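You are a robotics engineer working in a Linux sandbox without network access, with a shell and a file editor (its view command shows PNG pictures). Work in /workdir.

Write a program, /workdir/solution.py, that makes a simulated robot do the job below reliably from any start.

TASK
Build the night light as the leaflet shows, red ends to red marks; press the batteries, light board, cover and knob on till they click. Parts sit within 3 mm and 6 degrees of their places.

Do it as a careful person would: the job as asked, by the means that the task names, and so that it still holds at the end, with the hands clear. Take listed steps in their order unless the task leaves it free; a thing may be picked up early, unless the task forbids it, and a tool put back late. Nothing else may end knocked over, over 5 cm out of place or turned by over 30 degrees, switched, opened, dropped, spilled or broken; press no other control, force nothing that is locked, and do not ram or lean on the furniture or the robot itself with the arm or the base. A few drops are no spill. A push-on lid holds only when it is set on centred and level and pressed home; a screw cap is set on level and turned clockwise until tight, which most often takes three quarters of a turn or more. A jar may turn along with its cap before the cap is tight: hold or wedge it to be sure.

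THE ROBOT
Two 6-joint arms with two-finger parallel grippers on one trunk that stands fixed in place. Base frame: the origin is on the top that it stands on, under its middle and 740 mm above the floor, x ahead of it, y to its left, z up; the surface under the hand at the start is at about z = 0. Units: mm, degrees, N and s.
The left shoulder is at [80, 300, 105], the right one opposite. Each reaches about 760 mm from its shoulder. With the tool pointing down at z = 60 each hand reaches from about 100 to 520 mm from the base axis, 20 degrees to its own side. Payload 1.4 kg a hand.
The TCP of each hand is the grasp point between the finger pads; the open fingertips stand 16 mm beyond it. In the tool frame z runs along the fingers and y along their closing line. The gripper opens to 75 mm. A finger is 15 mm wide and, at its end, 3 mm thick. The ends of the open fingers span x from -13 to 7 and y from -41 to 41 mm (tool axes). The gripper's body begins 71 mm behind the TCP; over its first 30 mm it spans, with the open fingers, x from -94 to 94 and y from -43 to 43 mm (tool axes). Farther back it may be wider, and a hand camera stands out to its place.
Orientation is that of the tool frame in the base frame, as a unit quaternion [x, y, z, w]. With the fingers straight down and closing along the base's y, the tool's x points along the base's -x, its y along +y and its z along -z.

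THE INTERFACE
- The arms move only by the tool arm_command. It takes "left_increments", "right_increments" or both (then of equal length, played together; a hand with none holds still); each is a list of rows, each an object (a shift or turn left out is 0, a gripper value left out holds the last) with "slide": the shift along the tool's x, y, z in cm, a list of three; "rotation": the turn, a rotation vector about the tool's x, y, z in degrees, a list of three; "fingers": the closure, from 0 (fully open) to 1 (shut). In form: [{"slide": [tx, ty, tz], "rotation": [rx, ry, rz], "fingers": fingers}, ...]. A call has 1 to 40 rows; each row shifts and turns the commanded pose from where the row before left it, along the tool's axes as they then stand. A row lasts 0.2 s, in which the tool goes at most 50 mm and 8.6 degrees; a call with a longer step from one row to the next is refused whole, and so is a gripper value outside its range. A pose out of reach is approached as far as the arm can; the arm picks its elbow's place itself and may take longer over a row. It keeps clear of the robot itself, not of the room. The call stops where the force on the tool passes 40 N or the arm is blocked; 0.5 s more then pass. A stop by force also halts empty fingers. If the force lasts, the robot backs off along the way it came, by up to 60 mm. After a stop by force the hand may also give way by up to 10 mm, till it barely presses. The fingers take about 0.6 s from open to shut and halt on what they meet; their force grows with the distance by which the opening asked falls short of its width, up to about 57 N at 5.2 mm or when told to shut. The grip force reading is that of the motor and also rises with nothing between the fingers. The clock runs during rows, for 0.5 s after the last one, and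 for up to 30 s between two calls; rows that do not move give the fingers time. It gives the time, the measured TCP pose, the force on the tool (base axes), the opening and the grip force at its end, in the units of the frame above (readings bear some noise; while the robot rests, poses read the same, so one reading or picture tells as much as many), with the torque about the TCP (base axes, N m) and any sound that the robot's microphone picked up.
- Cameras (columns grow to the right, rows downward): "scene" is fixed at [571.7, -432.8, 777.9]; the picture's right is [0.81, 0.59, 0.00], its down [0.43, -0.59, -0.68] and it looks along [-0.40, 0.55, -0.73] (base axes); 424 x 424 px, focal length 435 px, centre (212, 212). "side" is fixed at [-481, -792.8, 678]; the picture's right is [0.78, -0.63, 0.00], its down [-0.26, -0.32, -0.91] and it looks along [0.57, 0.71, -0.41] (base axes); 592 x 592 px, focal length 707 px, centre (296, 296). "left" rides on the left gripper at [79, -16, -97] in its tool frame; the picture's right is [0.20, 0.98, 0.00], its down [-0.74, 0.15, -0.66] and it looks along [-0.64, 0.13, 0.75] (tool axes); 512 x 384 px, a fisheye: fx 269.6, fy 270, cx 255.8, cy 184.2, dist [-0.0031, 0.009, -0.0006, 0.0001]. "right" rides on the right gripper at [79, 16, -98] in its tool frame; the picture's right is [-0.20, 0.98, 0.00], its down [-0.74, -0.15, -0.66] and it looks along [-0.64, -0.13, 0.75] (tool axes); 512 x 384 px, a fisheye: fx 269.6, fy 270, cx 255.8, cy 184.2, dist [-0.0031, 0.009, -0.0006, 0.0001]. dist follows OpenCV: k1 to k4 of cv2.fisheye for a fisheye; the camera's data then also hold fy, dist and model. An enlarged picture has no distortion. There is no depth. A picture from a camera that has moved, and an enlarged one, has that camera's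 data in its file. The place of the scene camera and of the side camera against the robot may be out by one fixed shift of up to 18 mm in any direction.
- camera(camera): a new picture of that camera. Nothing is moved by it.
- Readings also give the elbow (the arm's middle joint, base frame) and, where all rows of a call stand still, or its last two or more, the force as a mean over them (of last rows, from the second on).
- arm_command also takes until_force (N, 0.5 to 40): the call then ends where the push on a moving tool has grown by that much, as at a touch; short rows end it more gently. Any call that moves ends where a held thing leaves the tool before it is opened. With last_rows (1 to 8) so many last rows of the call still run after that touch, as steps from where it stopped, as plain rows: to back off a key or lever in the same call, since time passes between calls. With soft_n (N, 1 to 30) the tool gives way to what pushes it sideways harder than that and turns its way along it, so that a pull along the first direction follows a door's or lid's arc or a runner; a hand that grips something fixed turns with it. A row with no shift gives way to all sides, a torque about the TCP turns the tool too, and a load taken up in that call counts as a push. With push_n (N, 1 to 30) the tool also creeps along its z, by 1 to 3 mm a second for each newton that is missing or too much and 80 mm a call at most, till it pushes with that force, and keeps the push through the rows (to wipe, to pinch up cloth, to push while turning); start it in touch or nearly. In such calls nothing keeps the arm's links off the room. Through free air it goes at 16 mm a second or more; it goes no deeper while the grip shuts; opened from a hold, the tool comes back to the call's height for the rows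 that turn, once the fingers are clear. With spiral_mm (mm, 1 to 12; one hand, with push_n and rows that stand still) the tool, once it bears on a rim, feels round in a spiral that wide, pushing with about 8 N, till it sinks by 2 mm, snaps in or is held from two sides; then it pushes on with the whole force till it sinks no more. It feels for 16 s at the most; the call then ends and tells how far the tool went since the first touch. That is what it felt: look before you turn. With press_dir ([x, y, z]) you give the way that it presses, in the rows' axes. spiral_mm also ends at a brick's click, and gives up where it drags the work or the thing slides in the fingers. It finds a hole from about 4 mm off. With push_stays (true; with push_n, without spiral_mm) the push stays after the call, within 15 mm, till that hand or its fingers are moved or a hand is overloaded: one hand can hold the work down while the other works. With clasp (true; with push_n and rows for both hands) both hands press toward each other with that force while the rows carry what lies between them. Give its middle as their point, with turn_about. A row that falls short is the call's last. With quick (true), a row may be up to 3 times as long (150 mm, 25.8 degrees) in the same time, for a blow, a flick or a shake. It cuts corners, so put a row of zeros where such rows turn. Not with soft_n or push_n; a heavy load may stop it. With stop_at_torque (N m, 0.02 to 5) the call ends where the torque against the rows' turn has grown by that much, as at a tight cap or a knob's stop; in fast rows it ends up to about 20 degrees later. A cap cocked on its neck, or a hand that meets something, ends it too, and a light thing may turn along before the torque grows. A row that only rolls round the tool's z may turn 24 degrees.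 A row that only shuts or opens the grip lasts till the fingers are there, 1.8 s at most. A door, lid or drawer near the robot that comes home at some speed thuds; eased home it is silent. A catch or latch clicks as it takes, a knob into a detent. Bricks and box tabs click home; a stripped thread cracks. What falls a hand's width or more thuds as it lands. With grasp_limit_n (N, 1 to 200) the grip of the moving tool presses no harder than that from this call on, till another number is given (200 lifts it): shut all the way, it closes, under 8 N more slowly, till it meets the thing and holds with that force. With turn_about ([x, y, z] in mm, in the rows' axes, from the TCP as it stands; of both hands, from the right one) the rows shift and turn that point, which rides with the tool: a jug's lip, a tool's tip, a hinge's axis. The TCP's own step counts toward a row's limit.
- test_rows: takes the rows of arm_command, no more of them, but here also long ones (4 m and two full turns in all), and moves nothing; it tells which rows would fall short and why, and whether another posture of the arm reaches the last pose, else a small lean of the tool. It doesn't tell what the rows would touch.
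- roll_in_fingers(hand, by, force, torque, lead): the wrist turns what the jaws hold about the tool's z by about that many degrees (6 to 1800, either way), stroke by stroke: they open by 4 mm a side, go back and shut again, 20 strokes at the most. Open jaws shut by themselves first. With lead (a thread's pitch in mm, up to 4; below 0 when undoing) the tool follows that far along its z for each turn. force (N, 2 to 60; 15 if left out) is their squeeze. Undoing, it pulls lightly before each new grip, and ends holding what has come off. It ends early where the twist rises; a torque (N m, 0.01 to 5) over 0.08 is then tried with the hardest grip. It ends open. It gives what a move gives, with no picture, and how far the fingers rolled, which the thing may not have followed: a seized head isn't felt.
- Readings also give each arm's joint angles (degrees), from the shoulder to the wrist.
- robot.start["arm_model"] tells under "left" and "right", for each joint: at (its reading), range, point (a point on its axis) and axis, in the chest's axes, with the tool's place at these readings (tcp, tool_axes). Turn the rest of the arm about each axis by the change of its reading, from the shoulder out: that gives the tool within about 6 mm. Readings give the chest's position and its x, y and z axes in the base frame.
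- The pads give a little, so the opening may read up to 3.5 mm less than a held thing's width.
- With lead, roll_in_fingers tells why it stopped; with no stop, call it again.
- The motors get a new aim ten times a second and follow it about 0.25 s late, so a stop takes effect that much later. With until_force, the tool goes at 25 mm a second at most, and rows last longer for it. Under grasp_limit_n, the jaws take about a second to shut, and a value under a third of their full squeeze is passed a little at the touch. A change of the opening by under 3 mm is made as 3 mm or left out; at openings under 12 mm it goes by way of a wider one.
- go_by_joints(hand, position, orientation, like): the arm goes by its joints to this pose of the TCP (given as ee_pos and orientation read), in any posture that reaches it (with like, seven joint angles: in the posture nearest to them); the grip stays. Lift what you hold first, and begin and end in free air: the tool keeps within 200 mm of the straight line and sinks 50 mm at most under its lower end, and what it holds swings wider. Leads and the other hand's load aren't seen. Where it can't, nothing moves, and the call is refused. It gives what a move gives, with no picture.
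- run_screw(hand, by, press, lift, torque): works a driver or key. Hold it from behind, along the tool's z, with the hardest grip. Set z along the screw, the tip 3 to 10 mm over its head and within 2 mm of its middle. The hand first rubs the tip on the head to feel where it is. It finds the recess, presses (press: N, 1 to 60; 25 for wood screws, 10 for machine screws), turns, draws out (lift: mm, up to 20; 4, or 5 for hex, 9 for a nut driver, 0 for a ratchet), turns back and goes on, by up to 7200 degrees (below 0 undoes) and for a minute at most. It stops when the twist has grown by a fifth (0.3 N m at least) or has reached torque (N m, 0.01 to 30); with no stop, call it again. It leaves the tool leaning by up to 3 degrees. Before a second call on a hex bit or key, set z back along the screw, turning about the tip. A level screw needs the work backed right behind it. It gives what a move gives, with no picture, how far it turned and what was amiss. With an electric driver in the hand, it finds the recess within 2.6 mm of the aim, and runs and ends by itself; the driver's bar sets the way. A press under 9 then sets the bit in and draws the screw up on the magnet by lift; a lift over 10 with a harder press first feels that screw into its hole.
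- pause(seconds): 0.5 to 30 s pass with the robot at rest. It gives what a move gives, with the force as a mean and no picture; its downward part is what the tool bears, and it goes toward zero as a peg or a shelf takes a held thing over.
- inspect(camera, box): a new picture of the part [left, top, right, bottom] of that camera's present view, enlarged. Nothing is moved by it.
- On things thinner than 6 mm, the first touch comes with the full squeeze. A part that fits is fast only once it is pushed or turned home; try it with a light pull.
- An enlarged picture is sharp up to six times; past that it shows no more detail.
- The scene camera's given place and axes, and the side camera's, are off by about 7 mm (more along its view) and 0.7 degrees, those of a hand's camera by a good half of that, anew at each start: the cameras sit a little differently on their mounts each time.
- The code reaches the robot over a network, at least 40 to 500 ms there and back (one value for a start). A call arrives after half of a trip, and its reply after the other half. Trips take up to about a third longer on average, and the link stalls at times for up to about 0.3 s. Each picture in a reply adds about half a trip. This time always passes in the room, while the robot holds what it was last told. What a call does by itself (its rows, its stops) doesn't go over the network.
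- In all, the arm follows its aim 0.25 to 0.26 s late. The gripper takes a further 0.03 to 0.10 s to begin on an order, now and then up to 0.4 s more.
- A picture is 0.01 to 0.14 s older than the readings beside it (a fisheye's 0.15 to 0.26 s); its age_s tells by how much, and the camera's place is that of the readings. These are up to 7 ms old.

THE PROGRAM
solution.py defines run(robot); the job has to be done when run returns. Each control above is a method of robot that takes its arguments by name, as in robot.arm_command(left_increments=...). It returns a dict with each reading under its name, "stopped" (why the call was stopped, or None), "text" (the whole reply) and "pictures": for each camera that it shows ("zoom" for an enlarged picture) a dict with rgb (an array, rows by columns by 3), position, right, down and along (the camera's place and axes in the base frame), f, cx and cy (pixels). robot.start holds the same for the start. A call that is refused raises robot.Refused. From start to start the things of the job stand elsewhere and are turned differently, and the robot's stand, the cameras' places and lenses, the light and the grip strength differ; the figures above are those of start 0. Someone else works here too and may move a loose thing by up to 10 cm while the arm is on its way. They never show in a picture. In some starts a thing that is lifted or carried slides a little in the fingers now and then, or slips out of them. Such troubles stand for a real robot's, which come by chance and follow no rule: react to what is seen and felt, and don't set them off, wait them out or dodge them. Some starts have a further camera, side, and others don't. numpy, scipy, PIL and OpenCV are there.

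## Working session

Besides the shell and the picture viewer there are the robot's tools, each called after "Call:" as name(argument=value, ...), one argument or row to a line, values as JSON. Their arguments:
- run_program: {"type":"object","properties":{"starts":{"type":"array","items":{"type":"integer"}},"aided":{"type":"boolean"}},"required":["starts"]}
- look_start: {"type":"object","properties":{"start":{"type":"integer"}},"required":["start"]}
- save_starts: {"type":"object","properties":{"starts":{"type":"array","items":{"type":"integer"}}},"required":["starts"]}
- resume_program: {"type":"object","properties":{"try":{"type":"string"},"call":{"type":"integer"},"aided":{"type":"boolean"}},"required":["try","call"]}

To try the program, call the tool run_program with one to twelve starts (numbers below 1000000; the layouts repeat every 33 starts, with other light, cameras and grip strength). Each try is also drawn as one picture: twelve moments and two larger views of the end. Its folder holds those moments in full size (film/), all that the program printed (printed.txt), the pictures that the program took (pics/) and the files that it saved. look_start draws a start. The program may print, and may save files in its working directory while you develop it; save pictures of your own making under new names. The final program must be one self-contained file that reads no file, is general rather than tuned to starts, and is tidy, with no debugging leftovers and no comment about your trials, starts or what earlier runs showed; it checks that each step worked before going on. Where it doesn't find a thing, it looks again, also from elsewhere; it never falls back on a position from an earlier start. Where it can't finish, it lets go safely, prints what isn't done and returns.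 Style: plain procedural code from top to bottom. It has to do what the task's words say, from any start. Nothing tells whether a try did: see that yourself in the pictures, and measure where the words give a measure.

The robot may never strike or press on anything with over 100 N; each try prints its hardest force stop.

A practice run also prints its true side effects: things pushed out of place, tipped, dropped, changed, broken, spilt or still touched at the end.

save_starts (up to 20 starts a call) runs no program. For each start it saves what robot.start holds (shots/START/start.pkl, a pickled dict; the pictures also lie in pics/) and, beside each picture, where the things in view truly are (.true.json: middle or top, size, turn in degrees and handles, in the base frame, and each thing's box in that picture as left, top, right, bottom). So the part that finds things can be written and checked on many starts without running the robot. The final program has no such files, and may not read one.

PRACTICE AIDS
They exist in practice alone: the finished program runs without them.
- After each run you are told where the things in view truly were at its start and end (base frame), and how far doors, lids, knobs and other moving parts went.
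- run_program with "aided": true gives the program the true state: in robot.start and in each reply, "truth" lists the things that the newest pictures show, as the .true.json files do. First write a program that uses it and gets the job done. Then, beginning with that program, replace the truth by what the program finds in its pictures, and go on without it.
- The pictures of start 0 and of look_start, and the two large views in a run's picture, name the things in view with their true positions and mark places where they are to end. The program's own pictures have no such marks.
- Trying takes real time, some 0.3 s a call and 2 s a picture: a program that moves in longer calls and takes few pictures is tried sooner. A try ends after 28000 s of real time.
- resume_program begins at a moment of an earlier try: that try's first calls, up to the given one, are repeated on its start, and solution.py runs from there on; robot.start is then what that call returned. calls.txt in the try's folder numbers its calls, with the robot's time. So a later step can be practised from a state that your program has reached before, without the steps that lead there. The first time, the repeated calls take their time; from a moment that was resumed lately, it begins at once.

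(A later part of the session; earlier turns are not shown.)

```bash
cd /workdir && for s in 34 35; do echo == $s; grep -E "SETBACK|STOPPED|MOVED|UNSEEN|unsettled|=====|halt|pressed|down" runs/015_start$s/said.txt | cut -c1-170; done
```

```text
== 34
[54 110s] ===== first battery left score 113 True pitch 15
[64 132s]     unsettled [-0.1  1.   1.2 -0.1  0.1 -0. ]
[79 162s] down first battery (0, 0) [0.3 0.5 5.  0.1 0.1 0. ] [-0.4 -0.3  4.7]
[82 169s]   pressed 16 True
[87 176s] ===== second battery left score 146 True pitch 0
[104 216s] down second battery (0, 0) [ 0.6 -0.1  4.1  0.1 -0.  -0.1] [0.5 0.6 2.9]
[106 221s]   pressed 11 True
[111 228s] ===== board left score 132 True pitch 0
[129 269s]     unsettled [-0.3  0.4 -0.8 -0.2 -0.   0.1]
[130 271s] down board (0, 0) [ 0.1  1.2  1.2  0.4  0.  -0.1] [0.1 0.1 2.9]
[133 278s]   pressed 16 True
[138 285s] ===== cover left score 146 True pitch 0
[145 305s]     unsettled [-1.1 -0.1 -1.2  0.1 -0.3 -0.1]
[157 334s] down cover (0, 0) [-0.4  0.7  1.2  0.1  0.1 -0.1] [ 0.4 -0.8  3.6]
[160 341s]   pressed 16 True
[165 349s] ===== knob left score 146 True pitch 0
[180 381s] down knob (0, 0) [-0.8 -0.2  2.7  0.   0.2  0.1] [-0.1 -0.   5.2]
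[182 386s]   pressed 11 True
[187 393s]   #49 UNSEEN knob share 0.54 n 70 odd -1 moved [-0.5 -0.5  0.9 -0.2 -1.3  1.2]
[187 393s] ===== wave left score 138 True pitch 10
[202 424s] down wave (0, 0) [ 0.7  0.4 -0.5  0.1 -0.1 -0.1] [ 0.3 -0.4  2.8]
[203 426s]   pressed 4 False
[208 433s] ===== hill left score 136 True pitch 0
[224 464s]     unsettled [ 0.5 -0.7  0.9  0.3  0.  -0.1]
[225 468s] down hill (0, 0) [ 0.2  1.5 10.1  1.1 -0.1 -0.1] [-0.3 -1.2 11.8]
[233 480s] down hill (0, 0) [-1.5 -0.1 -0.8  0.1  0.3  0.1] [ 1.  -1.   2.2]
[234 483s]   pressed 4 False
[239 490s] ===== mountain right score 119 True pitch 25
[260 541s] down mountain (0, 0) [ 0.3  0.9 -0.5  0.1 -0.3  0. ] [1.9 4.3 3. ]
[261 543s]   pressed 4 False
[266 550s] ===== sun right score 120 True pitch 35
[268 556s]   #72 UNSEEN sun share 0.49 n 72 odd -1 moved [-0.7 -0.3 -0.5  1.7 -0.2  0.2]
[285 589s] down sun (0, 0) [ 0.5  0.6  1.   0.  -0.5 -0. ] [1.3 3.4 3.1]
[286 591s]   pressed 4 False
== 35
[58 100s] ===== first battery left score 131 True pitch 0
[73 129s] down first battery (0, 0) [-0.6 -0.9  4.1 -0.2  0.  -0.1] [ 0.6 -0.2  4.4]
[75 133s]   pressed 11 True
[80 139s] ===== second battery left score 141 True pitch 10
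[94 168s] down second battery (0, 0) [-0.7 -0.3  4.6 -0.3 -0.   0. ] [0.1 0.5 5.4]
[96 172s]   pressed 11 True
[101 179s] ===== board left score 124 True pitch 15
[109 194s]     unsettled [-0.1  0.  -1.2 -0.1 -0.1 -0.1]
[112 197s] halt board [117.9 503.3   0. ]
[120 214s] ===== board left score 132 True pitch 0
[137 241s] down board (0, 0) [ 0.5  0.1  1.4  0.1 -0.  -0.1] [0.4 0.2 3.4]
[140 247s]   pressed 16 True
[145 253s] ===== cover left score 146 True pitch 0
[164 281s]     unsettled [ 0.9 -0.3 -0.3 -0.  -0.  -0.1]
[165 285s] down cover (0, 0) [-0.8  0.1  1.2 -0.   0.   0.1] [ 0.6 -1.4  3.4]
[168 290s]   pressed 16 True
[173 297s] ===== knob left score 141 True pitch 10
[196 345s]     unsettled [-0.2  0.8  0.1 -0.2 -0.1 -0.2]
[197 347s] down knob (0, 0) [-0.  -0.3  0.9 -0.1  0.1 -0. ] [-0.7 -0.1  2.6]
[199 351s]   pressed 11 True
[204 357s] ===== wave left score 140 True pitch 0
[220 381s]     unsettled [ 0.6 -0.2  0.   0.1  0.2  0.1]
[221 384s] down wave (0, 0) [ 0.6 -0.1 -0.1  0.1 -0.2  0.1] [-0.  -0.7  5. ]
[222 386s]   pressed 4 False
[227 392s] ===== hill left score 135 True pitch 0
[233 402s]     unsettled [ 1.3 -0.5  1.1  0.1  0.5 -0. ]
[246 420s]     unsettled [-0.7  0.5  0.2 -0.1 -0.1  0.1]
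[247 423s] down hill (0, 0) [-0.1  0.1 -1.7  0.2 -0.1 -0. ] [ 1.3 -0.7  3.1]
[248 425s]   pressed 4 False
[253 431s]   #72 UNSEEN hill share 0.66 n 92 odd 31 moved [-0.1  5.  -0.9  3.8  0.7  0.2]
[253 431s] ===== mountain right score 119 True pitch 25
[274 472s]     unsettled [-1.6 -0.  -1.6  0.1 -0.2 -0.1]
[275 475s] down mountain (0, 0) [ 0.3 -0.3  0.3 -0.1 -0.2 -0. ] [0.8 2.2 1.6]
[276 477s]   pressed 4 False
[281 483s] ===== sun right score 120 True pitch 35
[301 509s]     unsettled [-0.6  0.1 -0.5 -0.  -0.1 -0.1]
[302 512s] down sun (0, 0) [-0.2 -0.3  0.2 -0.  -0.  -0.2] [1.  3.6 3.4]
[303 514s]   pressed 4 False
```

View /workdir/runs/015_start48/film.png

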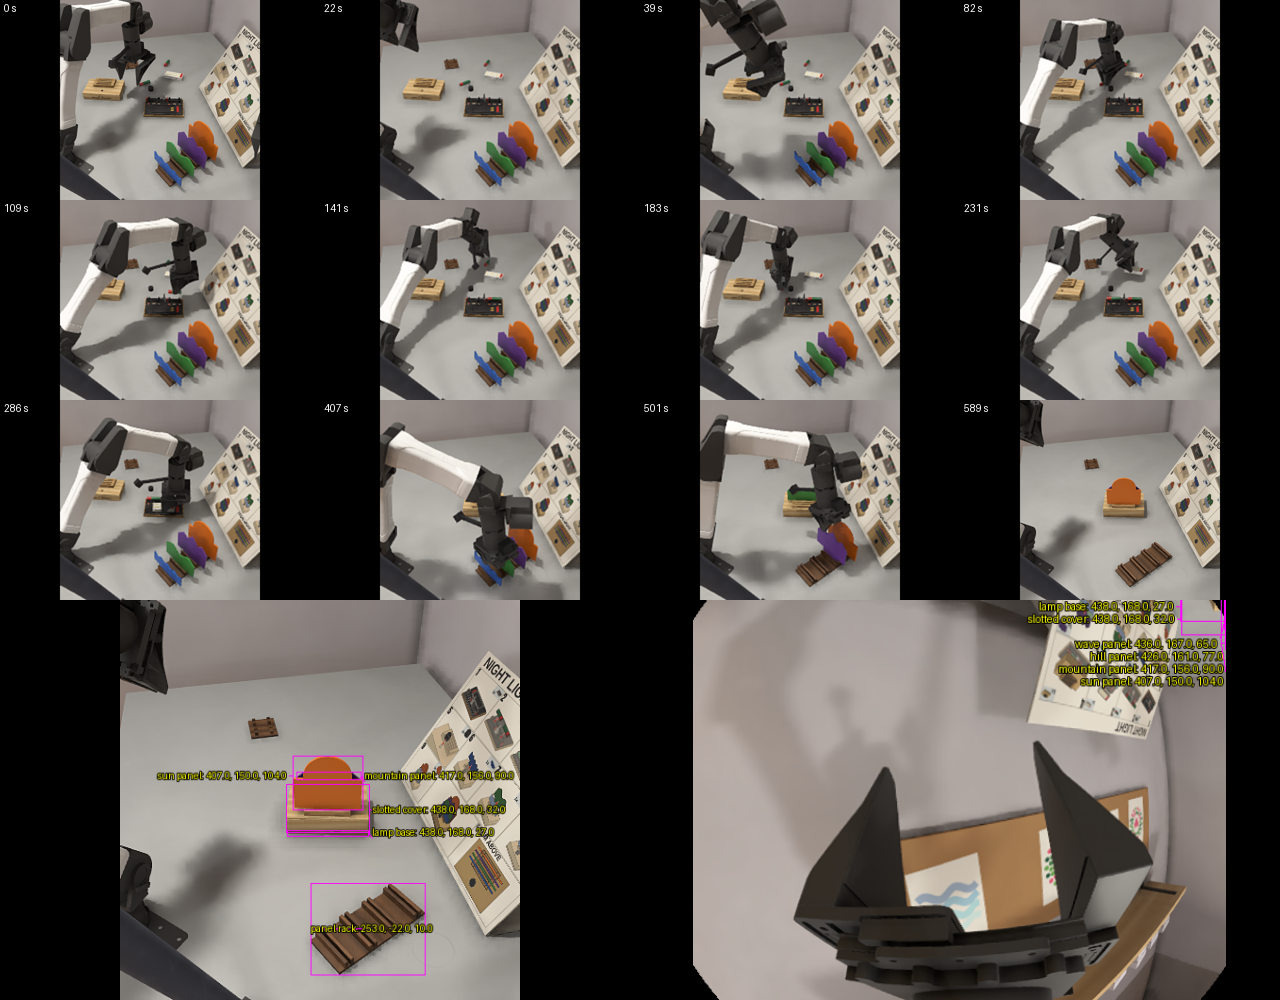

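Call:
run_program(
  starts=[33,36,37,38,39,40,41,42,43,44,45,46],
)

```text
start 33: the program ran to its end; ended at 640 s after 314 calls; force stops 0; side effects: none; picture: runs/016_start33/film.png
truly, at the start (base frame, mm): lamp base middle [151.0, 56.0, 27.0], turned -4.0 degrees; wave panel middle [187.0, -81.0, 31.0], turned -106.0 degrees; hill panel middle [231.0, -93.0, 43.0], turned -106.0 degrees; mountain panel middle [275.0, -106.0, 56.0], turned -106.0 degrees; sun panel middle [318.0, -118.0, 70.0], turned -106.0 degrees; battery middle [368.0, 323.0, 7.0], turned -68.0 degrees; battery middle [228.0, 531.0, 7.0], turned -123.0 degrees; light board middle [171.0, 288.0, 8.0], turned 144.0 degrees; slotted cover middle [390.0, 78.0, 22.0], turned -78.0 degrees; dimmer knob middle [297.0, 187.0, 9.0], turned -89.0 degrees; battery rest middle [260.0, 430.0, 7.0], turned 0.0 degrees; panel rack middle [253.0, -99.0, 10.0], turned -106.0 degrees; leaflet middle [591.0, 16.0, 133.0], turned -87.0 degrees
truly, at the end (base frame, mm): lamp base middle [151.0, 56.0, 27.0], turned -4.0 degrees; wave panel middle [151.0, 59.0, 65.0], turned 176.0 degrees; hill panel middle [153.0, 69.0, 77.0], turned -4.0 degrees; mountain panel middle [153.0, 80.0, 90.0], turned -4.0 degrees; sun panel middle [154.0, 91.0, 104.0], turned -4.0 degrees; battery middle [110.0, 30.0, 27.0], turned -4.0 degrees; battery middle [190.0, 25.0, 27.0], turned -4.0 degrees; light board middle [153.0, 75.0, 24.0], turned -4.0 degrees; slotted cover middle [151.0, 56.0, 32.0], turned -4.0 degrees; dimmer knob middle [150.0, 28.0, 51.0], turned -92.0 degrees; battery rest middle [260.0, 430.0, 7.0], turned 0.0 degrees; panel rack middle [255.0, -100.0, 10.0],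 turned -106.0 degrees
Trying again: the right hand found no way
The night light is built.
calls 314 cpu 69

start 36: the program ran to its end; ended at 935 s after 501 calls; force stops 0; side effects: none; picture: runs/016_start36/film.png
truly, at the start (base frame, mm): lamp base middle [412.0, 189.0, 27.0], turned 9.0 degrees; wave panel middle [287.0, 61.0, 31.0], turned -162.0 degrees; hill panel middle [301.0, 17.0, 43.0], turned -162.0 degrees; mountain panel middle [315.0, -27.0, 56.0], turned -162.0 degrees; sun panel middle [329.0, -69.0, 70.0], turned -162.0 degrees; battery middle [601.0, 183.0, 7.0], turned 143.0 degrees; battery middle [550.0, 279.0, 7.0], turned 135.0 degrees; light board middle [634.0, 335.0, 8.0], turned 26.0 degrees; slotted cover middle [357.0, 453.0, 22.0], turned -120.0 degrees; dimmer knob middle [499.0, 428.0, 9.0], turned 28.0 degrees; panel rack middle [308.0, -5.0, 10.0], turned -162.0 degrees; leaflet middle [535.0, -118.0, 133.0], turned -145.0 degrees
truly, at the end (base frame, mm): lamp base middle [413.0, 189.0, 27.0], turned 8.0 degrees; wave panel middle [412.0, 191.0, 65.0], turned -172.0 degrees; hill panel middle [411.0, 202.0, 77.0], turned -172.0 degrees; mountain panel middle [410.0, 213.0, 90.0], turned -171.0 degrees; sun panel middle [408.0, 224.0, 104.0], turned -171.0 degrees; battery middle [457.0, 167.0, 27.0], turned 9.0 degrees; battery middle [378.0, 155.0, 27.0], turned 8.0 degrees; light board middle [410.0, 208.0, 24.0], turned 9.0 degrees; slotted cover middle [413.0, 189.0, 32.0], turned 9.0 degrees; dimmer knob middle [417.0, 161.0, 51.0], turned 37.0 degrees; leaflet middle [535.0, -118.0, 133.0], turned -145.0 degrees; panel rack middle [308.0, -4.0, 10.0], turned -162.0 degrees
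Trying again: the cover slipped out of the fingers
The night light is built.
calls 501 cpu 83

start 37: the program ran to its end; ended at 1219 s after 732 calls; force stops 0; side effects: none; picture: runs/016_start37/film.png
truly, at the start (base frame, mm): lamp base middle [196.0, 72.0, 27.0], turned 158.0 degrees; wave panel middle [184.0, -224.0, 31.0], turned -64.0 degrees; hill panel middle [225.0, -203.0, 43.0], turned -64.0 degrees; mountain panel middle [267.0, -183.0, 56.0], turned -64.0 degrees; sun panel middle [307.0, -163.0, 70.0], turned -64.0 degrees; battery middle [502.0, 328.0, 7.0], turned 163.0 degrees; battery middle [404.0, 334.0, 7.0], turned 54.0 degrees; light board middle [379.0, 565.0, 8.0], turned 49.0 degrees; slotted cover middle [275.0, 244.0, 22.0], turned -175.0 degrees; dimmer knob middle [334.0, -6.0, 9.0], turned 108.0 degrees; panel rack middle [246.0, -193.0, 10.0], turned -64.0 degrees; battery rest middle [260.0, 430.0, 7.0], turned 0.0 degrees; leaflet middle [573.0, 43.0, 133.0], turned -96.0 degrees
truly, at the end (base frame, mm): lamp base middle [164.0, 91.0, 27.0], turned 143.0 degrees; wave panel middle [163.0, 89.0, 65.0], turned 143.0 degrees; hill panel middle [156.0, 80.0, 77.0], turned -37.0 degrees; mountain panel middle [149.0, 72.0, 90.0], turned -37.0 degrees; sun panel middle [143.0, 62.0, 104.0], turned -37.0 degrees; battery middle [149.0, 137.0, 28.0], turned 144.0 degrees; battery middle [213.0, 89.0, 27.0], turned 143.0 degrees; light board middle [153.0, 76.0, 24.0], turned 143.0 degrees; slotted cover middle [164.0, 91.0, 32.0], turned 143.0 degrees; dimmer knob middle [181.0, 113.0, 51.0], turned -50.0 degrees; battery rest middle [260.0, 430.0, 7.0], turned 0.0 degrees; panel rack middle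 [245.0, -194.0, 10.0], turned -63.0 degrees
Trying again: the cover is not where it was
The night light is built.
calls 732 cpu 134

start 38: the program ran to its end; ended at 677 s after 375 calls; force stops 0; side effects: nl sun is still touched; picture: runs/016_start38/film.png
truly, at the start (base frame, mm): lamp base middle [420.0, 281.0, 27.0], turned -83.0 degrees; wave panel middle [137.0, -129.0, 31.0], turned -56.0 degrees; hill panel middle [175.0, -103.0, 43.0], turned -56.0 degrees; mountain panel middle [213.0, -77.0, 56.0], turned -56.0 degrees; sun panel middle [249.0, -51.0, 70.0], turned -56.0 degrees; battery middle [396.0, 571.0, 7.0], turned 98.0 degrees; battery middle [186.0, 410.0, 7.0], turned 145.0 degrees; light board middle [488.0, 462.0, 8.0], turned -107.0 degrees; slotted cover middle [277.0, 98.0, 22.0], turned 96.0 degrees; dimmer knob middle [412.0, 476.0, 9.0], turned 30.0 degrees; battery rest middle [260.0, 530.0, 7.0], turned 0.0 degrees; panel rack middle [194.0, -90.0, 10.0], turned -56.0 degrees
truly, at the end (base frame, mm): lamp base middle [421.0, 280.0, 27.0], turned -83.0 degrees; wave panel middle [423.0, 281.0, 65.0], turned -83.0 degrees; hill panel middle [434.0, 282.0, 77.0], turned -83.0 degrees; mountain panel middle [444.0, 283.0, 90.0], turned -83.0 degrees; sun panel middle [228.0, 325.0, 258.0], turned 7.0 degrees; battery middle [388.0, 316.0, 28.0], turned -83.0 degrees; battery middle [398.0, 237.0, 28.0], turned -83.0 degrees; light board middle [439.0, 283.0, 24.0], turned -83.0 degrees; slotted cover middle [421.0, 280.0, 32.0], turned -83.0 degrees; dimmer knob middle [393.0, 277.0, 51.0], turned -51.0 degrees; battery rest middle [260.0, 530.0, 7.0], turned 0.0 degrees; panel rack middle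 [192.0, -91.0, 10.0], turned -56.0 degrees
Stopped: the sun could not be fitted
Not fitted: sun
calls 375 cpu 56

start 39: the program ran to its end; ended at 714 s after 346 calls; force stops 0; side effects: none; picture: runs/016_start39/film.png
truly, at the start (base frame, mm): lamp base middle [299.0, 93.0, 27.0], turned 176.0 degrees; wave panel middle [257.0, -182.0, 31.0], turned -91.0 degrees; hill panel middle [303.0, -183.0, 43.0], turned -91.0 degrees; mountain panel middle [349.0, -184.0, 56.0], turned -91.0 degrees; sun panel middle [393.0, -185.0, 70.0], turned -91.0 degrees; battery middle [543.0, 371.0, 7.0], turned 109.0 degrees; battery middle [172.0, 102.0, 7.0], turned 138.0 degrees; light board middle [113.0, 22.0, 8.0], turned 46.0 degrees; slotted cover middle [301.0, 255.0, 22.0], turned 170.0 degrees; dimmer knob middle [424.0, 328.0, 9.0], turned 139.0 degrees; panel rack middle [326.0, -184.0, 10.0], turned -91.0 degrees; battery rest middle [260.0, 430.0, 7.0], turned 0.0 degrees; leaflet middle [612.0, 103.0, 133.0], turned -88.0 degrees
truly, at the end (base frame, mm): lamp base middle [299.0, 95.0, 27.0], turned 177.0 degrees; wave panel middle [299.0, 93.0, 65.0], turned 177.0 degrees; hill panel middle [298.0, 81.0, 77.0], turned 177.0 degrees; mountain panel middle [298.0, 71.0, 90.0], turned 177.0 degrees; sun panel middle [297.0, 60.0, 104.0], turned 177.0 degrees; battery middle [341.0, 121.0, 27.0], turned 177.0 degrees; battery middle [261.0, 125.0, 28.0], turned 177.0 degrees; light board middle [298.0, 76.0, 24.0], turned 176.0 degrees; slotted cover middle [299.0, 95.0, 32.0], turned 177.0 degrees; dimmer knob middle [301.0, 123.0, 51.0], turned -44.0 degrees; battery rest middle [260.0, 430.0, 7.0], turned 0.0 degrees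; panel rack middle [325.0, -184.0, 10.0], turned -91.0 degrees
Trying again: the second battery is not where it was
The night light is built.
calls 346 cpu 57

start 40: the program ran to its end; ended at 1169 s after 674 calls; force stops 0; side effects: none; picture: runs/016_start40/film.png
truly, at the start (base frame, mm): lamp base middle [277.0, 158.0, 27.0], turned 91.0 degrees; wave panel middle [257.0, -100.0, 31.0], turned -73.0 degrees; hill panel middle [301.0, -87.0, 43.0], turned -73.0 degrees; mountain panel middle [345.0, -73.0, 56.0], turned -73.0 degrees; sun panel middle [388.0, -61.0, 70.0], turned -73.0 degrees; battery middle [367.0, 505.0, 7.0], turned 147.0 degrees; battery middle [166.0, 608.0, 7.0], turned -7.0 degrees; light board middle [433.0, 541.0, 8.0], turned 102.0 degrees; slotted cover middle [199.0, 392.0, 22.0], turned -101.0 degrees; dimmer knob middle [401.0, 341.0, 9.0], turned 17.0 degrees; battery rest middle [260.0, 530.0, 7.0], turned 0.0 degrees; panel rack middle [323.0, -80.0, 10.0], turned -73.0 degrees
truly, at the end (base frame, mm): lamp base middle [279.0, 158.0, 27.0], turned 92.0 degrees; wave panel middle [277.0, 158.0, 65.0], turned -88.0 degrees; hill panel middle [266.0, 157.0, 77.0], turned -88.0 degrees; mountain panel middle [255.0, 157.0, 90.0], turned -89.0 degrees; sun panel middle [244.0, 157.0, 104.0], turned -89.0 degrees; battery middle [308.0, 119.0, 28.0], turned 91.0 degrees; battery middle [306.0, 199.0, 28.0], turned 91.0 degrees; light board middle [260.0, 157.0, 24.0], turned 92.0 degrees; slotted cover middle [279.0, 158.0, 32.0], turned 91.0 degrees; dimmer knob middle [307.0, 159.0, 51.0], turned -131.0 degrees; battery rest middle [260.0, 530.0, 7.0], turned 0.0 degrees; panel rack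 middle [322.0, -80.0, 10.0], turned -73.0 degrees; leaflet middle [612.0, 238.0, 133.0], turned -95.0 degrees
The night light is built.
calls 674 cpu 80

start 41: the program ran to its end; ended at 981 s after 602 calls; force stops 0; side effects: none; picture: runs/016_start41/film.png
truly, at the start (base frame, mm): lamp base middle [352.0, -79.0, 27.0], turned 48.0 degrees; wave panel middle [404.0, -356.0, 31.0], turned -10.0 degrees; hill panel middle [413.0, -310.0, 43.0], turned -10.0 degrees; mountain panel middle [421.0, -265.0, 56.0], turned -10.0 degrees; sun panel middle [429.0, -221.0, 70.0], turned -10.0 degrees; battery middle [153.0, 191.0, 7.0], turned -69.0 degrees; battery middle [122.0, 138.0, 7.0], turned 15.0 degrees; light board middle [247.0, -242.0, 8.0], turned -96.0 degrees; slotted cover middle [206.0, 22.0, 22.0], turned 104.0 degrees; dimmer knob middle [67.0, -73.0, 9.0], turned 59.0 degrees; panel rack middle [417.0, -288.0, 10.0], turned -10.0 degrees; leaflet middle [526.0, 135.0, 133.0], turned -35.0 degrees; battery rest middle [21.0, 134.0, 7.0], turned 45.0 degrees
truly, at the end (base frame, mm): lamp base middle [354.0, -78.0, 27.0], turned 49.0 degrees; wave panel middle [352.0, -76.0, 65.0], turned 48.0 degrees; hill panel middle [344.0, -69.0, 77.0], turned 49.0 degrees; mountain panel middle [336.0, -62.0, 90.0], turned 49.0 degrees; sun panel middle [327.0, -55.0, 104.0], turned 49.0 degrees; battery middle [349.0, -127.0, 27.0], turned 48.0 degrees; battery middle [401.0, -67.0, 27.0], turned 49.0 degrees; light board middle [340.0, -66.0, 24.0], turned 49.0 degrees; slotted cover middle [354.0, -78.0, 32.0], turned 49.0 degrees; dimmer knob middle [375.0, -97.0, 51.0], turned 153.0 degrees; panel rack middle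 [417.0, -289.0, 10.0], turned -10.0 degrees; battery rest middle [21.0, 134.0, 7.0], turned 45.0 degrees; leaflet middle [526.0, 135.0, 133.0], turned -35.0 degrees
The night light is built.
calls 602 cpu 61

start 42: the program ran to its end; ended at 607 s after 296 calls; force stops 0; side effects: none; picture: runs/016_start42/film.png
truly, at the start (base frame, mm): lamp base middle [251.0, -178.0, 27.0], turned -94.0 degrees; wave panel middle [297.0, -358.0, 31.0], turned -111.0 degrees; hill panel middle [340.0, -375.0, 43.0], turned -111.0 degrees; mountain panel middle [383.0, -391.0, 56.0], turned -111.0 degrees; sun panel middle [425.0, -407.0, 70.0], turned -111.0 degrees; battery middle [350.0, 286.0, 7.0], turned 161.0 degrees; battery middle [311.0, 96.0, 7.0], turned 102.0 degrees; light board middle [425.0, 269.0, 8.0], turned 102.0 degrees; slotted cover middle [136.0, 49.0, 22.0], turned -73.0 degrees; dimmer knob middle [338.0, 207.0, 9.0], turned -2.0 degrees; panel rack middle [361.0, -383.0, 10.0], turned -111.0 degrees; battery rest middle [260.0, 230.0, 7.0], turned 0.0 degrees; leaflet middle [517.0, -61.0, 133.0], turned -90.0 degrees
truly, at the end (base frame, mm): lamp base middle [251.0, -177.0, 27.0], turned -94.0 degrees; wave panel middle [254.0, -178.0, 65.0], turned 86.0 degrees; hill panel middle [337.0, -385.0, 43.0], turned -111.0 degrees; mountain panel middle [383.0, -391.0, 56.0], turned -111.0 degrees; sun panel middle [425.0, -407.0, 70.0], turned -111.0 degrees; battery middle [220.0, -215.0, 28.0], turned -94.0 degrees; battery middle [226.0, -135.0, 28.0], turned -93.0 degrees; light board middle [270.0, -179.0, 24.0], turned -94.0 degrees; slotted cover middle [251.0, -177.0, 32.0], turned -94.0 degrees; dimmer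 knob middle [223.0, -175.0, 51.0], turned -96.0 degrees; battery rest middle [260.0, 230.0, 7.0], turned 0.0 degrees; panel rack middle [361.0, -383.0, 10.0], turned -111.0 degrees; leaflet middle [517.0, -61.0, 133.0], turned -90.0 degrees
Trying again: the second battery is not where it was
Trying again: the second battery is not where it was
Trying again: the hill slipped out of the fingers
Stopped: the hill was not found
Not fitted: hill, mountain, sun
calls 296 cpu 56

start 43: the program ran to its end; ended at 641 s after 351 calls; force stops 0; side effects: none; picture: runs/016_start43/film.png
truly, at the start (base frame, mm): lamp base middle [297.0, 207.0, 27.0], turned -13.0 degrees; wave panel middle [119.0, -11.0, 31.0], turned -62.0 degrees; hill panel middle [160.0, 10.0, 43.0], turned -62.0 degrees; mountain panel middle [201.0, 32.0, 56.0], turned -62.0 degrees; sun panel middle [240.0, 52.0, 70.0], turned -62.0 degrees; battery middle [82.0, 624.0, 7.0], turned 62.0 degrees; battery middle [222.0, 428.0, 7.0], turned -67.0 degrees; light board middle [350.0, 414.0, 8.0], turned -136.0 degrees; slotted cover middle [453.0, 664.0, 22.0], turned 78.0 degrees; dimmer knob middle [446.0, 296.0, 9.0], turned -8.0 degrees; leaflet middle [615.0, 242.0, 133.0], turned -85.0 degrees; panel rack middle [180.0, 21.0, 10.0], turned -62.0 degrees; battery rest middle [260.0, 630.0, 7.0], turned 0.0 degrees
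truly, at the end (base frame, mm): lamp base middle [297.0, 207.0, 27.0], turned -13.0 degrees; wave panel middle [298.0, 210.0, 65.0], turned -14.0 degrees; hill panel middle [300.0, 220.0, 77.0], turned -14.0 degrees; mountain panel middle [303.0, 231.0, 90.0], turned -13.0 degrees; sun panel middle [306.0, 241.0, 104.0], turned -13.0 degrees; battery middle [330.0, 170.0, 28.0], turned -14.0 degrees; battery middle [252.0, 189.0, 28.0], turned -13.0 degrees; light board middle [302.0, 225.0, 24.0], turned -13.0 degrees; slotted cover middle [297.0, 207.0, 32.0], turned -13.0 degrees; dimmer knob middle [291.0, 180.0, 51.0], turned -94.0 degrees; panel rack middle [181.0, 21.0, 10.0], turned -62.0 degrees; battery rest middle [260.0, 630.0, 7.0], turned 0.0 degrees
Trying again: the second battery slipped out of the fingers
The night light is built.
calls 351 cpu 70

start 44: the program ran to its end; ended at 565 s after 301 calls; force stops 0; side effects: none; picture: runs/016_start44/film.png
truly, at the start (base frame, mm): lamp base middle [217.0, -13.0, 27.0], turned -162.0 degrees; wave panel middle [255.0, -275.0, 31.0], turned -55.0 degrees; hill panel middle [292.0, -249.0, 43.0], turned -55.0 degrees; mountain panel middle [330.0, -222.0, 56.0], turned -55.0 degrees; sun panel middle [366.0, -196.0, 70.0], turned -55.0 degrees; battery middle [168.0, 459.0, 7.0], turned -88.0 degrees; battery middle [551.0, 208.0, 7.0], turned -6.0 degrees; light board middle [461.0, 258.0, 8.0], turned -129.0 degrees; slotted cover middle [275.0, 267.0, 22.0], turned 34.0 degrees; dimmer knob middle [418.0, 531.0, 9.0], turned -170.0 degrees; panel rack middle [311.0, -235.0, 10.0], turned -55.0 degrees; battery rest middle [260.0, 430.0, 7.0], turned 0.0 degrees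; leaflet middle [537.0, -66.0, 133.0], turned -92.0 degrees
truly, at the end (base frame, mm): lamp base middle [217.0, -12.0, 27.0], turned -162.0 degrees; wave panel middle [217.0, -15.0, 65.0], turned -162.0 degrees; hill panel middle [221.0, -25.0, 77.0], turned 18.0 degrees; mountain panel middle [225.0, -36.0, 90.0], turned 18.0 degrees; sun panel middle [227.0, -46.0, 104.0], turned 18.0 degrees; battery middle [170.0, 2.0, 27.0], turned -162.0 degrees; battery middle [246.0, 27.0, 28.0], turned -162.0 degrees; light board middle [223.0, -30.0, 24.0], turned -162.0 degrees; slotted cover middle [217.0, -12.0, 32.0], turned -162.0 degrees; dimmer knob middle [208.0, 14.0, 51.0], turned 107.0 degrees; panel rack middle [311.0, -235.0, 10.0], turned -55.0 degrees; battery rest middle [260.0, 430.0, 7.0], turned 0.0 degrees
Trying again: the knob is not where it was
The night light is built.
calls 301 cpu 52

start 45: the program ran to its end; ended at 651 s after 314 calls; force stops 0; side effects: none; picture: runs/016_start45/film.png
truly, at the start (base frame, mm): lamp base middle [230.0, -228.0, 27.0], turned -89.0 degrees; wave panel middle [180.0, -385.0, 31.0], turned -111.0 degrees; hill panel middle [223.0, -401.0, 43.0], turned -111.0 degrees; mountain panel middle [266.0, -418.0, 56.0], turned -111.0 degrees; sun panel middle [308.0, -434.0, 70.0], turned -111.0 degrees; battery middle [436.0, 64.0, 7.0], turned 3.0 degrees; battery middle [67.0, 82.0, 7.0], turned 39.0 degrees; light board middle [346.0, -260.0, 8.0], turned 55.0 degrees; slotted cover middle [182.0, -45.0, 22.0], turned -114.0 degrees; dimmer knob middle [301.0, -63.0, 9.0], turned -13.0 degrees; battery rest middle [260.0, 130.0, 7.0], turned 0.0 degrees; panel rack middle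 [245.0, -410.0, 10.0], turned -111.0 degrees
truly, at the end (base frame, mm): lamp base middle [230.0, -228.0, 27.0], turned -89.0 degrees; wave panel middle [233.0, -228.0, 65.0], turned -89.0 degrees; hill panel middle [244.0, -228.0, 77.0], turned -89.0 degrees; mountain panel middle [255.0, -228.0, 90.0], turned -89.0 degrees; sun panel middle [266.0, -227.0, 104.0], turned 91.0 degrees; battery middle [203.0, -268.0, 27.0], turned -89.0 degrees; battery middle [202.0, -188.0, 28.0], turned -89.0 degrees; light board middle [249.0, -228.0, 24.0], turned -89.0 degrees; slotted cover middle [230.0, -228.0, 32.0], turned -89.0 degrees; dimmer knob middle [202.0, -228.0, 51.0], turned -102.0 degrees; panel rack middle [243.0, -409.0, 10.0], turned -111.0 degrees; battery rest middle [260.0, 130.0, 7.0], turned 0.0 degrees; leaflet middle [573.0, -257.0, 133.0], turned -77.0 degrees
The night light is built.
calls 314 cpu 62

start 46: the program ran to its end; ended at 818 s after 470 calls; force stops 0; side effects: none; picture: runs/016_start46/film.png
truly, at the start (base frame, mm): lamp base middle [267.0, -171.0, 27.0], turned -7.0 degrees; wave panel middle [168.0, -358.0, 31.0], turned -106.0 degrees; hill panel middle [212.0, -371.0, 43.0], turned -106.0 degrees; mountain panel middle [256.0, -383.0, 56.0], turned -106.0 degrees; sun panel middle [299.0, -396.0, 70.0], turned -106.0 degrees; battery middle [329.0, 239.0, 10.0], turned -143.0 degrees; battery middle [448.0, -131.0, 7.0], turned 3.0 degrees; light board middle [214.0, 373.0, 8.0], turned 4.0 degrees; slotted cover middle [248.0, 85.0, 22.0], turned 86.0 degrees; dimmer knob middle [82.0, -19.0, 9.0], turned 106.0 degrees; battery rest middle [380.0, 217.0, 7.0], turned 16.0 degrees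; panel rack middle [234.0, -377.0, 10.0], turned -106.0 degrees
truly, at the end (base frame, mm): lamp base middle [271.0, -171.0, 27.0], turned -9.0 degrees; wave panel middle [271.0, -169.0, 65.0], turned 171.0 degrees; hill panel middle [273.0, -157.0, 77.0], turned -9.0 degrees; mountain panel middle [275.0, -147.0, 90.0], turned -8.0 degrees; sun panel middle [276.0, -136.0, 104.0], turned -8.0 degrees; battery middle [306.0, -205.0, 28.0], turned -9.0 degrees; battery middle [227.0, -193.0, 27.0], turned -8.0 degrees; light board middle [274.0, -152.0, 24.0], turned -9.0 degrees; slotted cover middle [271.0, -171.0, 32.0], turned -9.0 degrees; dimmer knob middle [267.0, -199.0, 51.0], turned -142.0 degrees; panel rack middle [234.0, -377.0, 10.0], turned -106.0 degrees; battery rest middle [380.0, 217.0, 7.0], turned 16.0 degrees
Trying again: the base has moved
The night light is built.
calls 470 cpu 77
```

```bash
cd /workdir
for s in 37 40; do echo == $s; grep -E "SETBACK|STOPPED|MOVED|UNSEEN|=====|halt|pressed|down" runs/016_start$s/said.txt | cut -c1-150; done
```

```text
== 37
[59 143s] ===== first battery left score 94 True pitch 15
[78 183s] down first battery (0, 0) [-0.8  0.6  4.   0.3  0.3  0.2] [0.5 0.3 1.7]
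[80 187s]   pressed 11 True
[85 193s] ===== second battery left score 124 True pitch 20
[104 229s] down second battery (0, 0) [-0.6  0.6  7.5  0.2  0.   0. ] [-1.7  1.4  5.1]
[106 233s]   pressed 11 True
[111 239s] ===== board left score 3 False pitch 0
[120 257s] halt board [187.7 -26.3   0. ]
[129 281s] ===== board right score 133 True pitch 0
[151 324s] down board (0, 0) [-0.2  0.4  0.8 -0.1 -0.  -0.1] [0.6 1.8 4.3]
[154 330s]   pressed 16 True
[159 336s] ===== cover left score 146 True pitch 0
[178 377s] down cover (0, 0) [-0.6  0.8  1.5  0.   0.1  0.1] [ 0.7 -0.8  4.3]
[182 385s]   pressed 21 True
[187 392s] ===== knob left score 146 True pitch 0
[204 420s] down knob (0, 0) [-1.1 -0.3  2.9 -0.2  0.6 -0.1] [0.1 0.3 5.3]
[206 424s]   pressed 11 True
[211 431s]   #55 UNSEEN knob share 0.55 n 77 odd -1 moved [-0.6 -1.9  0.3  0.   0.  -1.3]
[211 431s] ===== wave right score 133 True pitch 0
[232 479s] down wave (0, 0) [ 0.4 -0.4 -0.2 -0.1  0.1 -0. ] [0.4 0.8 2.6]
[233 481s]   pressed 4 False
[238 487s] ===== hill left score 124 True pitch 20
[259 530s] down hill (0, 0) [ 1.4 -0.2 -0.1 -0.  -0.3  0.1] [-1.   0.8  1.8]
[260 532s]   pressed 4 False
[265 538s] ===== mountain left score 123 True pitch 20
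[287 572s] down mountain (0, 0) [ 0.3 -0.4  0.3 -0.2 -0.3 -0.1] [-0.4 -1.1  3.8]
[288 574s]   pressed 4 False
[293 580s] ===== sun left score 125 True pitch 30
[295 585s]   #77 UNSEEN sun share 0.52 n 55 odd -1 moved [-0.6  0.6 -0.8  0.2  0.7 -0.2]
[315 616s] down sun (0, 0) [ 0.8 -1.6 12.8 -1.1 -1.1 -0.5] [-0.4  0.8 10.1]
[325 630s] down sun (0, 0) [ 6.  -1.  13.7 -0.7 -2.  -0.1] [-0.5  1.1  8.7]
[335 643s] down sun (0, 1.2) [ 1.4  0.1 12.6 -0.8 -1.1  0. ] [-3.3  2.   8.8]
[345 656s] down sun (0, -1.2) [ 0.9 -0.2 12.6 -1.1 -1.2 -0.4] [-3.5  2.4  9.7]
[355 669s] down sun (1.5, 0) [-0.9 -0.8 12.4 -0.7 -1.1 -0.4] [-3.   2.5  9.6]
[360 676s] down sun (-1.5, 0) [ 2.6 -0.7 12.7 -0.8 -1.2 -0.6] [-3.4  2.2  8.9]
[370 689s] down sun (0, 2.4) [ 1.2 -0.5 12.8 -0.6 -1.2  0. ] [-3.   2.4  8.6]
[380 702s] down sun (0, -2.4) [ 1.9  0.8 12.7 -1.2 -1.5 -0.5] [-2.6  1.7  9.3]
[388 714s] down sun (0, 0) [ 1.3  0.4 12.8 -1.  -1.2 -0.1] [-3.1  2.5  8.3]
[396 724s] down sun (0, 0) [ 2.1 -0.4 12.6 -0.8 -1.5 -0.5] [-4.9  2.2 10.9]
[406 737s] down sun (0, 1.2) [ 0.6 -0.8 13.  -0.6 -0.9 -0.3] [-2.6  2.7  8.6]
[416 750s] down sun (0, -1.2) [ 2.3  0.  12.7 -1.3 -1.5 -0.4] [-3.6  1.9  8.8]
[426 763s] down sun (1.5, 0) [ 0.3  0.1 12.4 -1.  -1.5 -0.2] [-3.1  2.3  8.6]
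[431 770s] down sun (-1.5, 0) [ 2.6 -0.4 13.1 -0.7 -1.1 -0.4] [-3.5  1.8  9.8]
[441 783s] down sun (0, 2.4) [ 1.  -0.3 12.8 -0.6 -1.  -0.4] [-3.7  2.6 10.2]
[451 796s] down sun (0, -2.4) [ 1.5  0.6 12.8 -0.9 -1.2 -0.5] [-3.3  1.2  8.6]
[461 810s] down sun (0, 0) [ 0.5  0.1 12.7 -1.1 -1.  -0.5] [-3.5  2.3 10.2]
[471 823s] down sun (0, 0) [ 2.   0.1 12.7 -0.8 -1.3 -0.5] [-3.9  2.4  9. ]
[479 834s] down sun (0, 1.2) [ 1.7 -0.4 12.8 -0.9 -1.2 -0.2] [-3.   1.9  8.8]
[489 846s] down sun (0, -1.2) [ 1.2  0.3 12.7 -0.9 -1.2 -0.5] [-3.3  2.   9.5]
[494 853s] down sun (1.5, 0) [ 0.1  0.7 12.7 -0.7 -1.3 -0.4] [-2.7  0.9  8.2]
[504 866s] down sun (-1.5, 0) [ 2.8 -0.1 13.3 -1.  -1.3 -0.3] [-3.3  1.7 10.2]
[514 880s] down sun (0, 2.4) [ 1.2 -0.2 13.3 -0.3 -1.1 -0.2] [-2.8  2.1  8.6]
[524 893s] down sun (0, -2.4) [ 0.8  0.3 12.9 -1.  -1.1 -0.4] [-3.1  1.9  8.8]
[533 906s] down sun (0, 0) [ 2.  -0.9 12.8 -0.9 -1.7 -0.5] [-4.   1.9 10. ]
[539 914s] down sun (0, 0) [ 0.6  0.  13.1 -1.1 -1.1 -0.4] [-3.6  1.7 10.1]
[549 927s] down sun (0, 1.2) [-0.  -0.4 12.9 -0.7 -0.9 -0.5] [-3.   2.5  9.2]
[559 940s] down sun (0, -1.2) [ 2.1 -0.4 13.  -1.  -1.3 -0.3] [-3.1  2.3  9.2]
[564 946s] down sun (1.5, 0) [ 0.4  0.3 12.8 -0.6 -1.3 -0.1] [-3.1  1.9  8.9]
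[571 956s] down sun (-1.5, 0) [ 2.7 -0.3 13.3 -0.9 -1.2 -0.3] [-2.9  1.4  8.9]
[581 969s] down sun (0, 2.4) [ 2.2 -0.4 13.2 -0.1 -1.4 -0.3] [-3.   2.1  9.8]
[591 982s] down sun (0, -2.4) [ 0.2  0.8 12.9 -1.5 -1.2 -0.3] [-3.   1.6 10. ]
[604 1002s] down sun (0, 0) [18.  -7.3 15.4 -1.9 -3.8  0.9] [-0.8  2.5 13.9]
[608 1006s]   #188 UNSEEN cover share 0.06 n 4 odd -1 moved [ 0.1  1.8 -0.5  0.1 -0.  -0.2]
[614 1016s] down sun (0, 0) [ 3.8 -3.8  7.8 -1.3 -1.1 -0.2] [-0.1 -1.7  7.8]
[618 1020s]   #191 UNSEEN cover share 0.46 n 48 odd -1 moved [  4.7   7.1   1.8   0.3  -1.2 -16.5]
[624 1030s] down sun (0, 1.2) [ 2.8 -3.2 14.4 -1.4 -2.  -0.3] [-1.4  0.2 11. ]
[628 1033s]   #194 UNSEEN cover share 0.37 n 42 odd -1 moved [  3.7   6.1   2.    0.2  -0.9 -16.2]
[634 1043s] down sun (0, -1.2) [ 3.2 -1.1 13.4 -1.6 -1.7 -0.6] [-1.5 -0.9 10. ]
[638 1046s]   #196 UNSEEN cover share 0.30 n 37 odd -1 moved [  2.5   3.8   1.7  -0.1  -0.7 -15.1]
[644 1056s] down sun (1.5, 0) [-0.1 -0.2 12.9 -0.9 -1.2 -0.2] [-0.6  0.1  9.4]
[648 1059s]   #198 UNSEEN cover share 0.35 n 45 odd -1 moved [  2.2   3.7   1.6   0.   -0.6 -15. ]
[654 1069s] down sun (-1.5, 0) [ 1.   0.5 12.6 -0.6 -0.7 -0.5] [-1.9 -0.8 10.5]
[658 1072s]   #200 UNSEEN cover share 0.31 n 38 odd -1 moved [  2.2   4.3   1.5   0.   -0.5 -14.9]
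[664 1082s] down sun (0, 2.4) [ 0.2 -1.1 12.9 -0.6 -1.2 -0.1] [-0.9  0.5  9.7]
[668 1085s]   #202 UNSEEN cover share 0.35 n 44 odd -1 moved [  7.2   2.1   1.2   0.   -0.5 -14.8]
[674 1094s] down sun (0, -2.4) [ 2.2  0.4 12.9 -1.4 -1.4 -0.4] [-0.4 -0.2 10.4]
[678 1100s]   #203 UNSEEN cover share 0.24 n 31 odd -1 moved [  1.8   3.5   1.4  -0.   -0.4 -14.9]
[680 1108s]   #204 UNSEEN cover share 0.36 n 26 odd -1 moved [  0.2  -2.    1.5  -0.    0.3 -14.9]
[680 1108s] SETBACK the cover is not where it was
[705 1180s] down sun (0, 0) [ 5.3  0.5  4.2 -0.3 -1.4 -0.1] [0.2 0.2 2.9]
[715 1194s] down sun (0, 0) [ 2.  -1.1 11.6 -1.1 -1.5 -0.1] [-0.5  1.8  9.6]
[725 1206s] down sun (0, 1.2) [ 3.6 -0.   2.4 -0.1 -1.1  0. ] [0.2 0.  1.7]
[726 1208s]   pressed 4 False
[731 1214s]   #219 UNSEEN sun share 0.43 n 68 odd -1 moved [ 0.1 -0.1 -0.9 -0.3 -0.3 -0.1]
== 40
[40 75s] ===== first battery left score 146 True pitch 0
[64 124s] down first battery (0, 0) [-0.1 -0.5  4.8 -0.1  0.1  0.3] [ 0.2 -0.5  2.2]
[66 128s]   pressed 11 True
[71 135s] ===== second battery left score 146 True pitch 0
[88 173s] down second battery (0, 0) [ 0.8  0.5  4.6 -0.1 -0.   0.1] [-0.1 -0.   2.1]
[90 178s]   pressed 11 True
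[95 185s] ===== board left score 132 True pitch 0
[113 225s] down board (0, 0) [-0.5 -0.6  2.4 -0.3  0.1  0.2] [-0.2  0.5  3.7]
[116 232s]   pressed 16 True
[121 239s] ===== cover left score 146 True pitch 0
[140 289s] down cover (0, 0) [-0.1 -0.3  1.  -0.3 -0.1 -0.1] [ 0.6 -0.3  4.7]
[144 298s]   pressed 21 True
[149 306s] ===== knob left score 146 True pitch 0
[167 340s] down knob (0, 0) [-0.4  0.7  1.6  0.4  0.4 -0.4] [0.3 0.5 2.9]
[170 347s]   pressed 16 True
[175 354s] ===== wave left score 140 True pitch 5
[193 390s] down wave (0, 0) [ 0.5 -0.2 -0.8  0.2 -0.2 -0. ] [0.2 0.2 3.4]
[194 392s]   pressed 4 False
[199 399s] ===== hill left score 130 True pitch 10
[213 428s] down hill (0, 0) [ 0.5  0.7  0.3  0.4 -0.2 -0.1] [0.5 0.1 4.4]
[214 430s]   pressed 4 False
[219 437s] ===== mountain left score 123 True pitch 20
[232 467s] down mountain (0, 0) [ 0.2 -0.3 -0.2  0.3 -0.2 -0.1] [ 1. -0.  3.]
[233 469s]   pressed 4 False
[238 476s] ===== sun left score 134 True pitch 20
[242 485s]   #70 UNSEEN sun share 0.46 n 50 odd -1 moved [-0.7 -0.1  0.7 -0.1 -0.1  0.3]
[256 512s] down sun (0, 0) [ 0.1  0.9 12.5  1.5 -1.1  0.3] [-0.4  0.4 12.3]
[266 528s] down sun (0, 0) [ 0.1  0.7 12.2  1.5 -1.   0.2] [ 0.1  0.8 13.6]
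[273 538s] down sun (0, 1.2) [-0.5 -0.5 12.2  1.7 -1.2  0.3] [-1.   0.3 12.4]
[279 548s] down sun (0, -1.2) [ 0.8  1.6 12.4  1.4 -1.2  0.3] [-0.5  0.8 12. ]
[285 558s] down sun (1.5, 0) [-2.2 -0.3 12.2  1.2 -0.9  0.3] [-0.7  0.4 12.8]
[295 573s] down sun (-1.5, 0) [ 0.2 -1.3 11.7  1.  -0.7  0.5] [-0.6  0.7 13.5]
[303 585s] down sun (0, 2.4) [ 0.4 -1.6 11.9  1.2 -0.9  0.2] [-0.1  0.3 12.1]
[313 601s] down sun (0, -2.4) [ 0.   1.6 11.9  1.1 -0.9  0.4] [-0.3  0.6 11.7]
[326 621s] down sun (0, 0) [-0.7  0.9 12.   1.4 -0.8  0.3] [-1.1 -0.1 13.7]
[336 636s] down sun (0, 0) [-1.1 -0.5 11.8  1.2 -0.7  0.6] [ 0.   0.8 12.3]
[343 647s] down sun (0, 1.2) [-0.1 -1.  12.2  1.2 -0.9  0.4] [-0.5  0.4 12. ]
[353 663s] down sun (0, -1.2) [ 1.7  0.4 12.   1.1 -1.   0.3] [-0.2  0.7 11.9]
[363 678s] down sun (1.5, 0) [-1.9 -1.5 11.8  1.3 -0.9  0.2] [ 0.1  0.9 13.1]
[369 688s] down sun (-1.5, 0) [ 0.8 -0.7 12.1  1.4 -0.9  0.3] [-0.2  0.6 11.7]
[379 703s] down sun (0, 2.4) [ 0.5 -1.2 12.   1.3 -0.8  0.4] [-0.4  0.3 11.5]
[389 719s] down sun (0, -2.4) [ 0.1  1.5 11.8  1.1 -0.8  0.4] [-0.1  0.4 12. ]
[402 739s] down sun (0, 0) [ 0.1  1.1 11.7  1.5 -1.1  0.3] [-0.6 -0.1 13.2]
[412 754s] down sun (0, 0) [-0.2  0.3 11.9  1.4 -1.   0.5] [-0.4  0.6 12.9]
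[417 762s] down sun (0, 1.2) [-0.9 -1.3 11.8  1.1 -0.7  0.5] [-0.5  0.2 11.7]
[427 777s] down sun (0, -1.2) [-1.7 -0.1 11.7  1.1 -0.7  0.5] [-0.   0.5 13. ]
[435 790s] down sun (1.5, 0) [-2.1  0.5 11.6  1.4 -0.9  0.5] [-0.8  0.4 12.2]
[445 805s] down sun (-1.5, 0) [ 0.8 -1.1 11.5  1.2 -0.9  0.6] [-0.7  0.2 13. ]
[454 819s] down sun (0, 2.4) [-0.2 -2.3 11.8  1.3 -1.1  0.3] [-0.7  0.5 12.4]
[462 832s] down sun (0, -2.4) [ 0.   2.4 11.6  1.4 -0.9  0.2] [-0.3  0.7 12.3]
[471 846s] down sun (0, 0) [ 0.3 -0.1 11.5  1.2 -1.   0.5] [-0.1  0.5 12.4]
[478 857s] down sun (0, 0) [-1.2 -0.9 11.6  1.2 -0.8  0.2] [-0.2  0.7 13.1]
[487 871s] down sun (0, 1.2) [-0.3 -0.5 11.7  1.5 -1.   0.6] [-0.5  0.6 12.4]
[497 886s] down sun (0, -1.2) [-0.4 -0.6 11.5  1.  -0.8  0.2] [-0.9  0.1 12.4]
[507 902s] down sun (1.5, 0) [-1.7 -0.5 11.6  1.4 -1.   0.4] [-0.7  1.  12.7]
[517 917s] down sun (-1.5, 0) [ 1.1  0.5 11.5  1.4 -1.   0.4] [-0.9 -0.4 12.9]
[524 928s] down sun (0, 2.4) [ 0.2 -2.4 11.5  1.4 -1.1  0.3] [ 0.1  1.1 12.2]
[534 944s] down sun (0, -2.4) [-0.8  1.9 11.4  1.  -0.9  0.4] [-0.8 -0.2 10.8]
[543 958s] down sun (0, 0) [ 0.8  0.7 11.5  1.8 -1.4  0.4] [-0.2  0.7 13.3]
[549 968s] down sun (0, 0) [ 0.7 -0.2 11.4  1.2 -1.1  0.3] [-0.2  0.4 10.7]
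[557 980s] down sun (0, 1.2) [ 1.3 -1.  11.4  1.3 -1.   0.3] [-0.5  0.9 12.7]
[565 993s] down sun (0, -1.2) [-0.3  0.6 11.5  1.  -0.9  0.2] [-0.1  0.7 12. ]
[575 1009s] down sun (1.5, 0) [-1.5  0.3 11.5  1.4 -0.9  0.4] [-0.1  0.5 11.6]
[585 1024s] down sun (-1.5, 0) [ 1.9  0.3 11.4  1.3 -1.   0.5] [-0.3  0.3 11.4]
[591 1034s] down sun (0, 2.4) [ 0.8 -1.2 11.5  1.5 -1.1  0.3] [-0.3  0.5 11.6]
[599 1046s] down sun (0, -2.4) [-0.3  2.5 11.6  1.2 -1.3  0.5] [-0.7  1.1 11.2]
[609 1062s] down sun (0, 0) [ 0.1  0.8 11.3  1.4 -0.9  0.4] [-0.1  0.  10.7]
[619 1078s] down sun (0, 0) [-0.9  0.2 11.1  1.2 -0.8  0.5] [-0.6  0.8 12. ]
[629 1093s] down sun (0, 1.2) [ 0.6 -0.1 11.4  1.3 -0.8  0.3] [-0.3  0.8 11.1]
[635 1103s] down sun (0, -1.2) [-0.5  0.1 10.9  1.  -0.6  0.2] [-0.6  0.6 11.8]
[644 1117s] down sun (1.5, 0) [-0.9  0.1 11.4  1.3 -1.1  0.4] [-0.5  0.7 12.2]
[654 1132s] down sun (-1.5, 0) [ 1.9  1.1 11.1  1.3 -0.9  0.5] [-0.3 -0.7 11.7]
[661 1143s] down sun (0, 2.4) [-0.7 -3.3 12.1  1.4 -0.8  0.1] [-0.4  1.9 11. ]
[667 1153s] down sun (0, -2.4) [ 1.5  1.3  0.2  0.  -0.3  0.3] [0.2 0.5 2.9]
[668 1156s]   pressed 4 False
[673 1162s]   #224 UNSEEN sun share 0.31 n 21 odd -1 moved [ 0.3  7.7  0.7  3.8  0.5 -3.2]
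```

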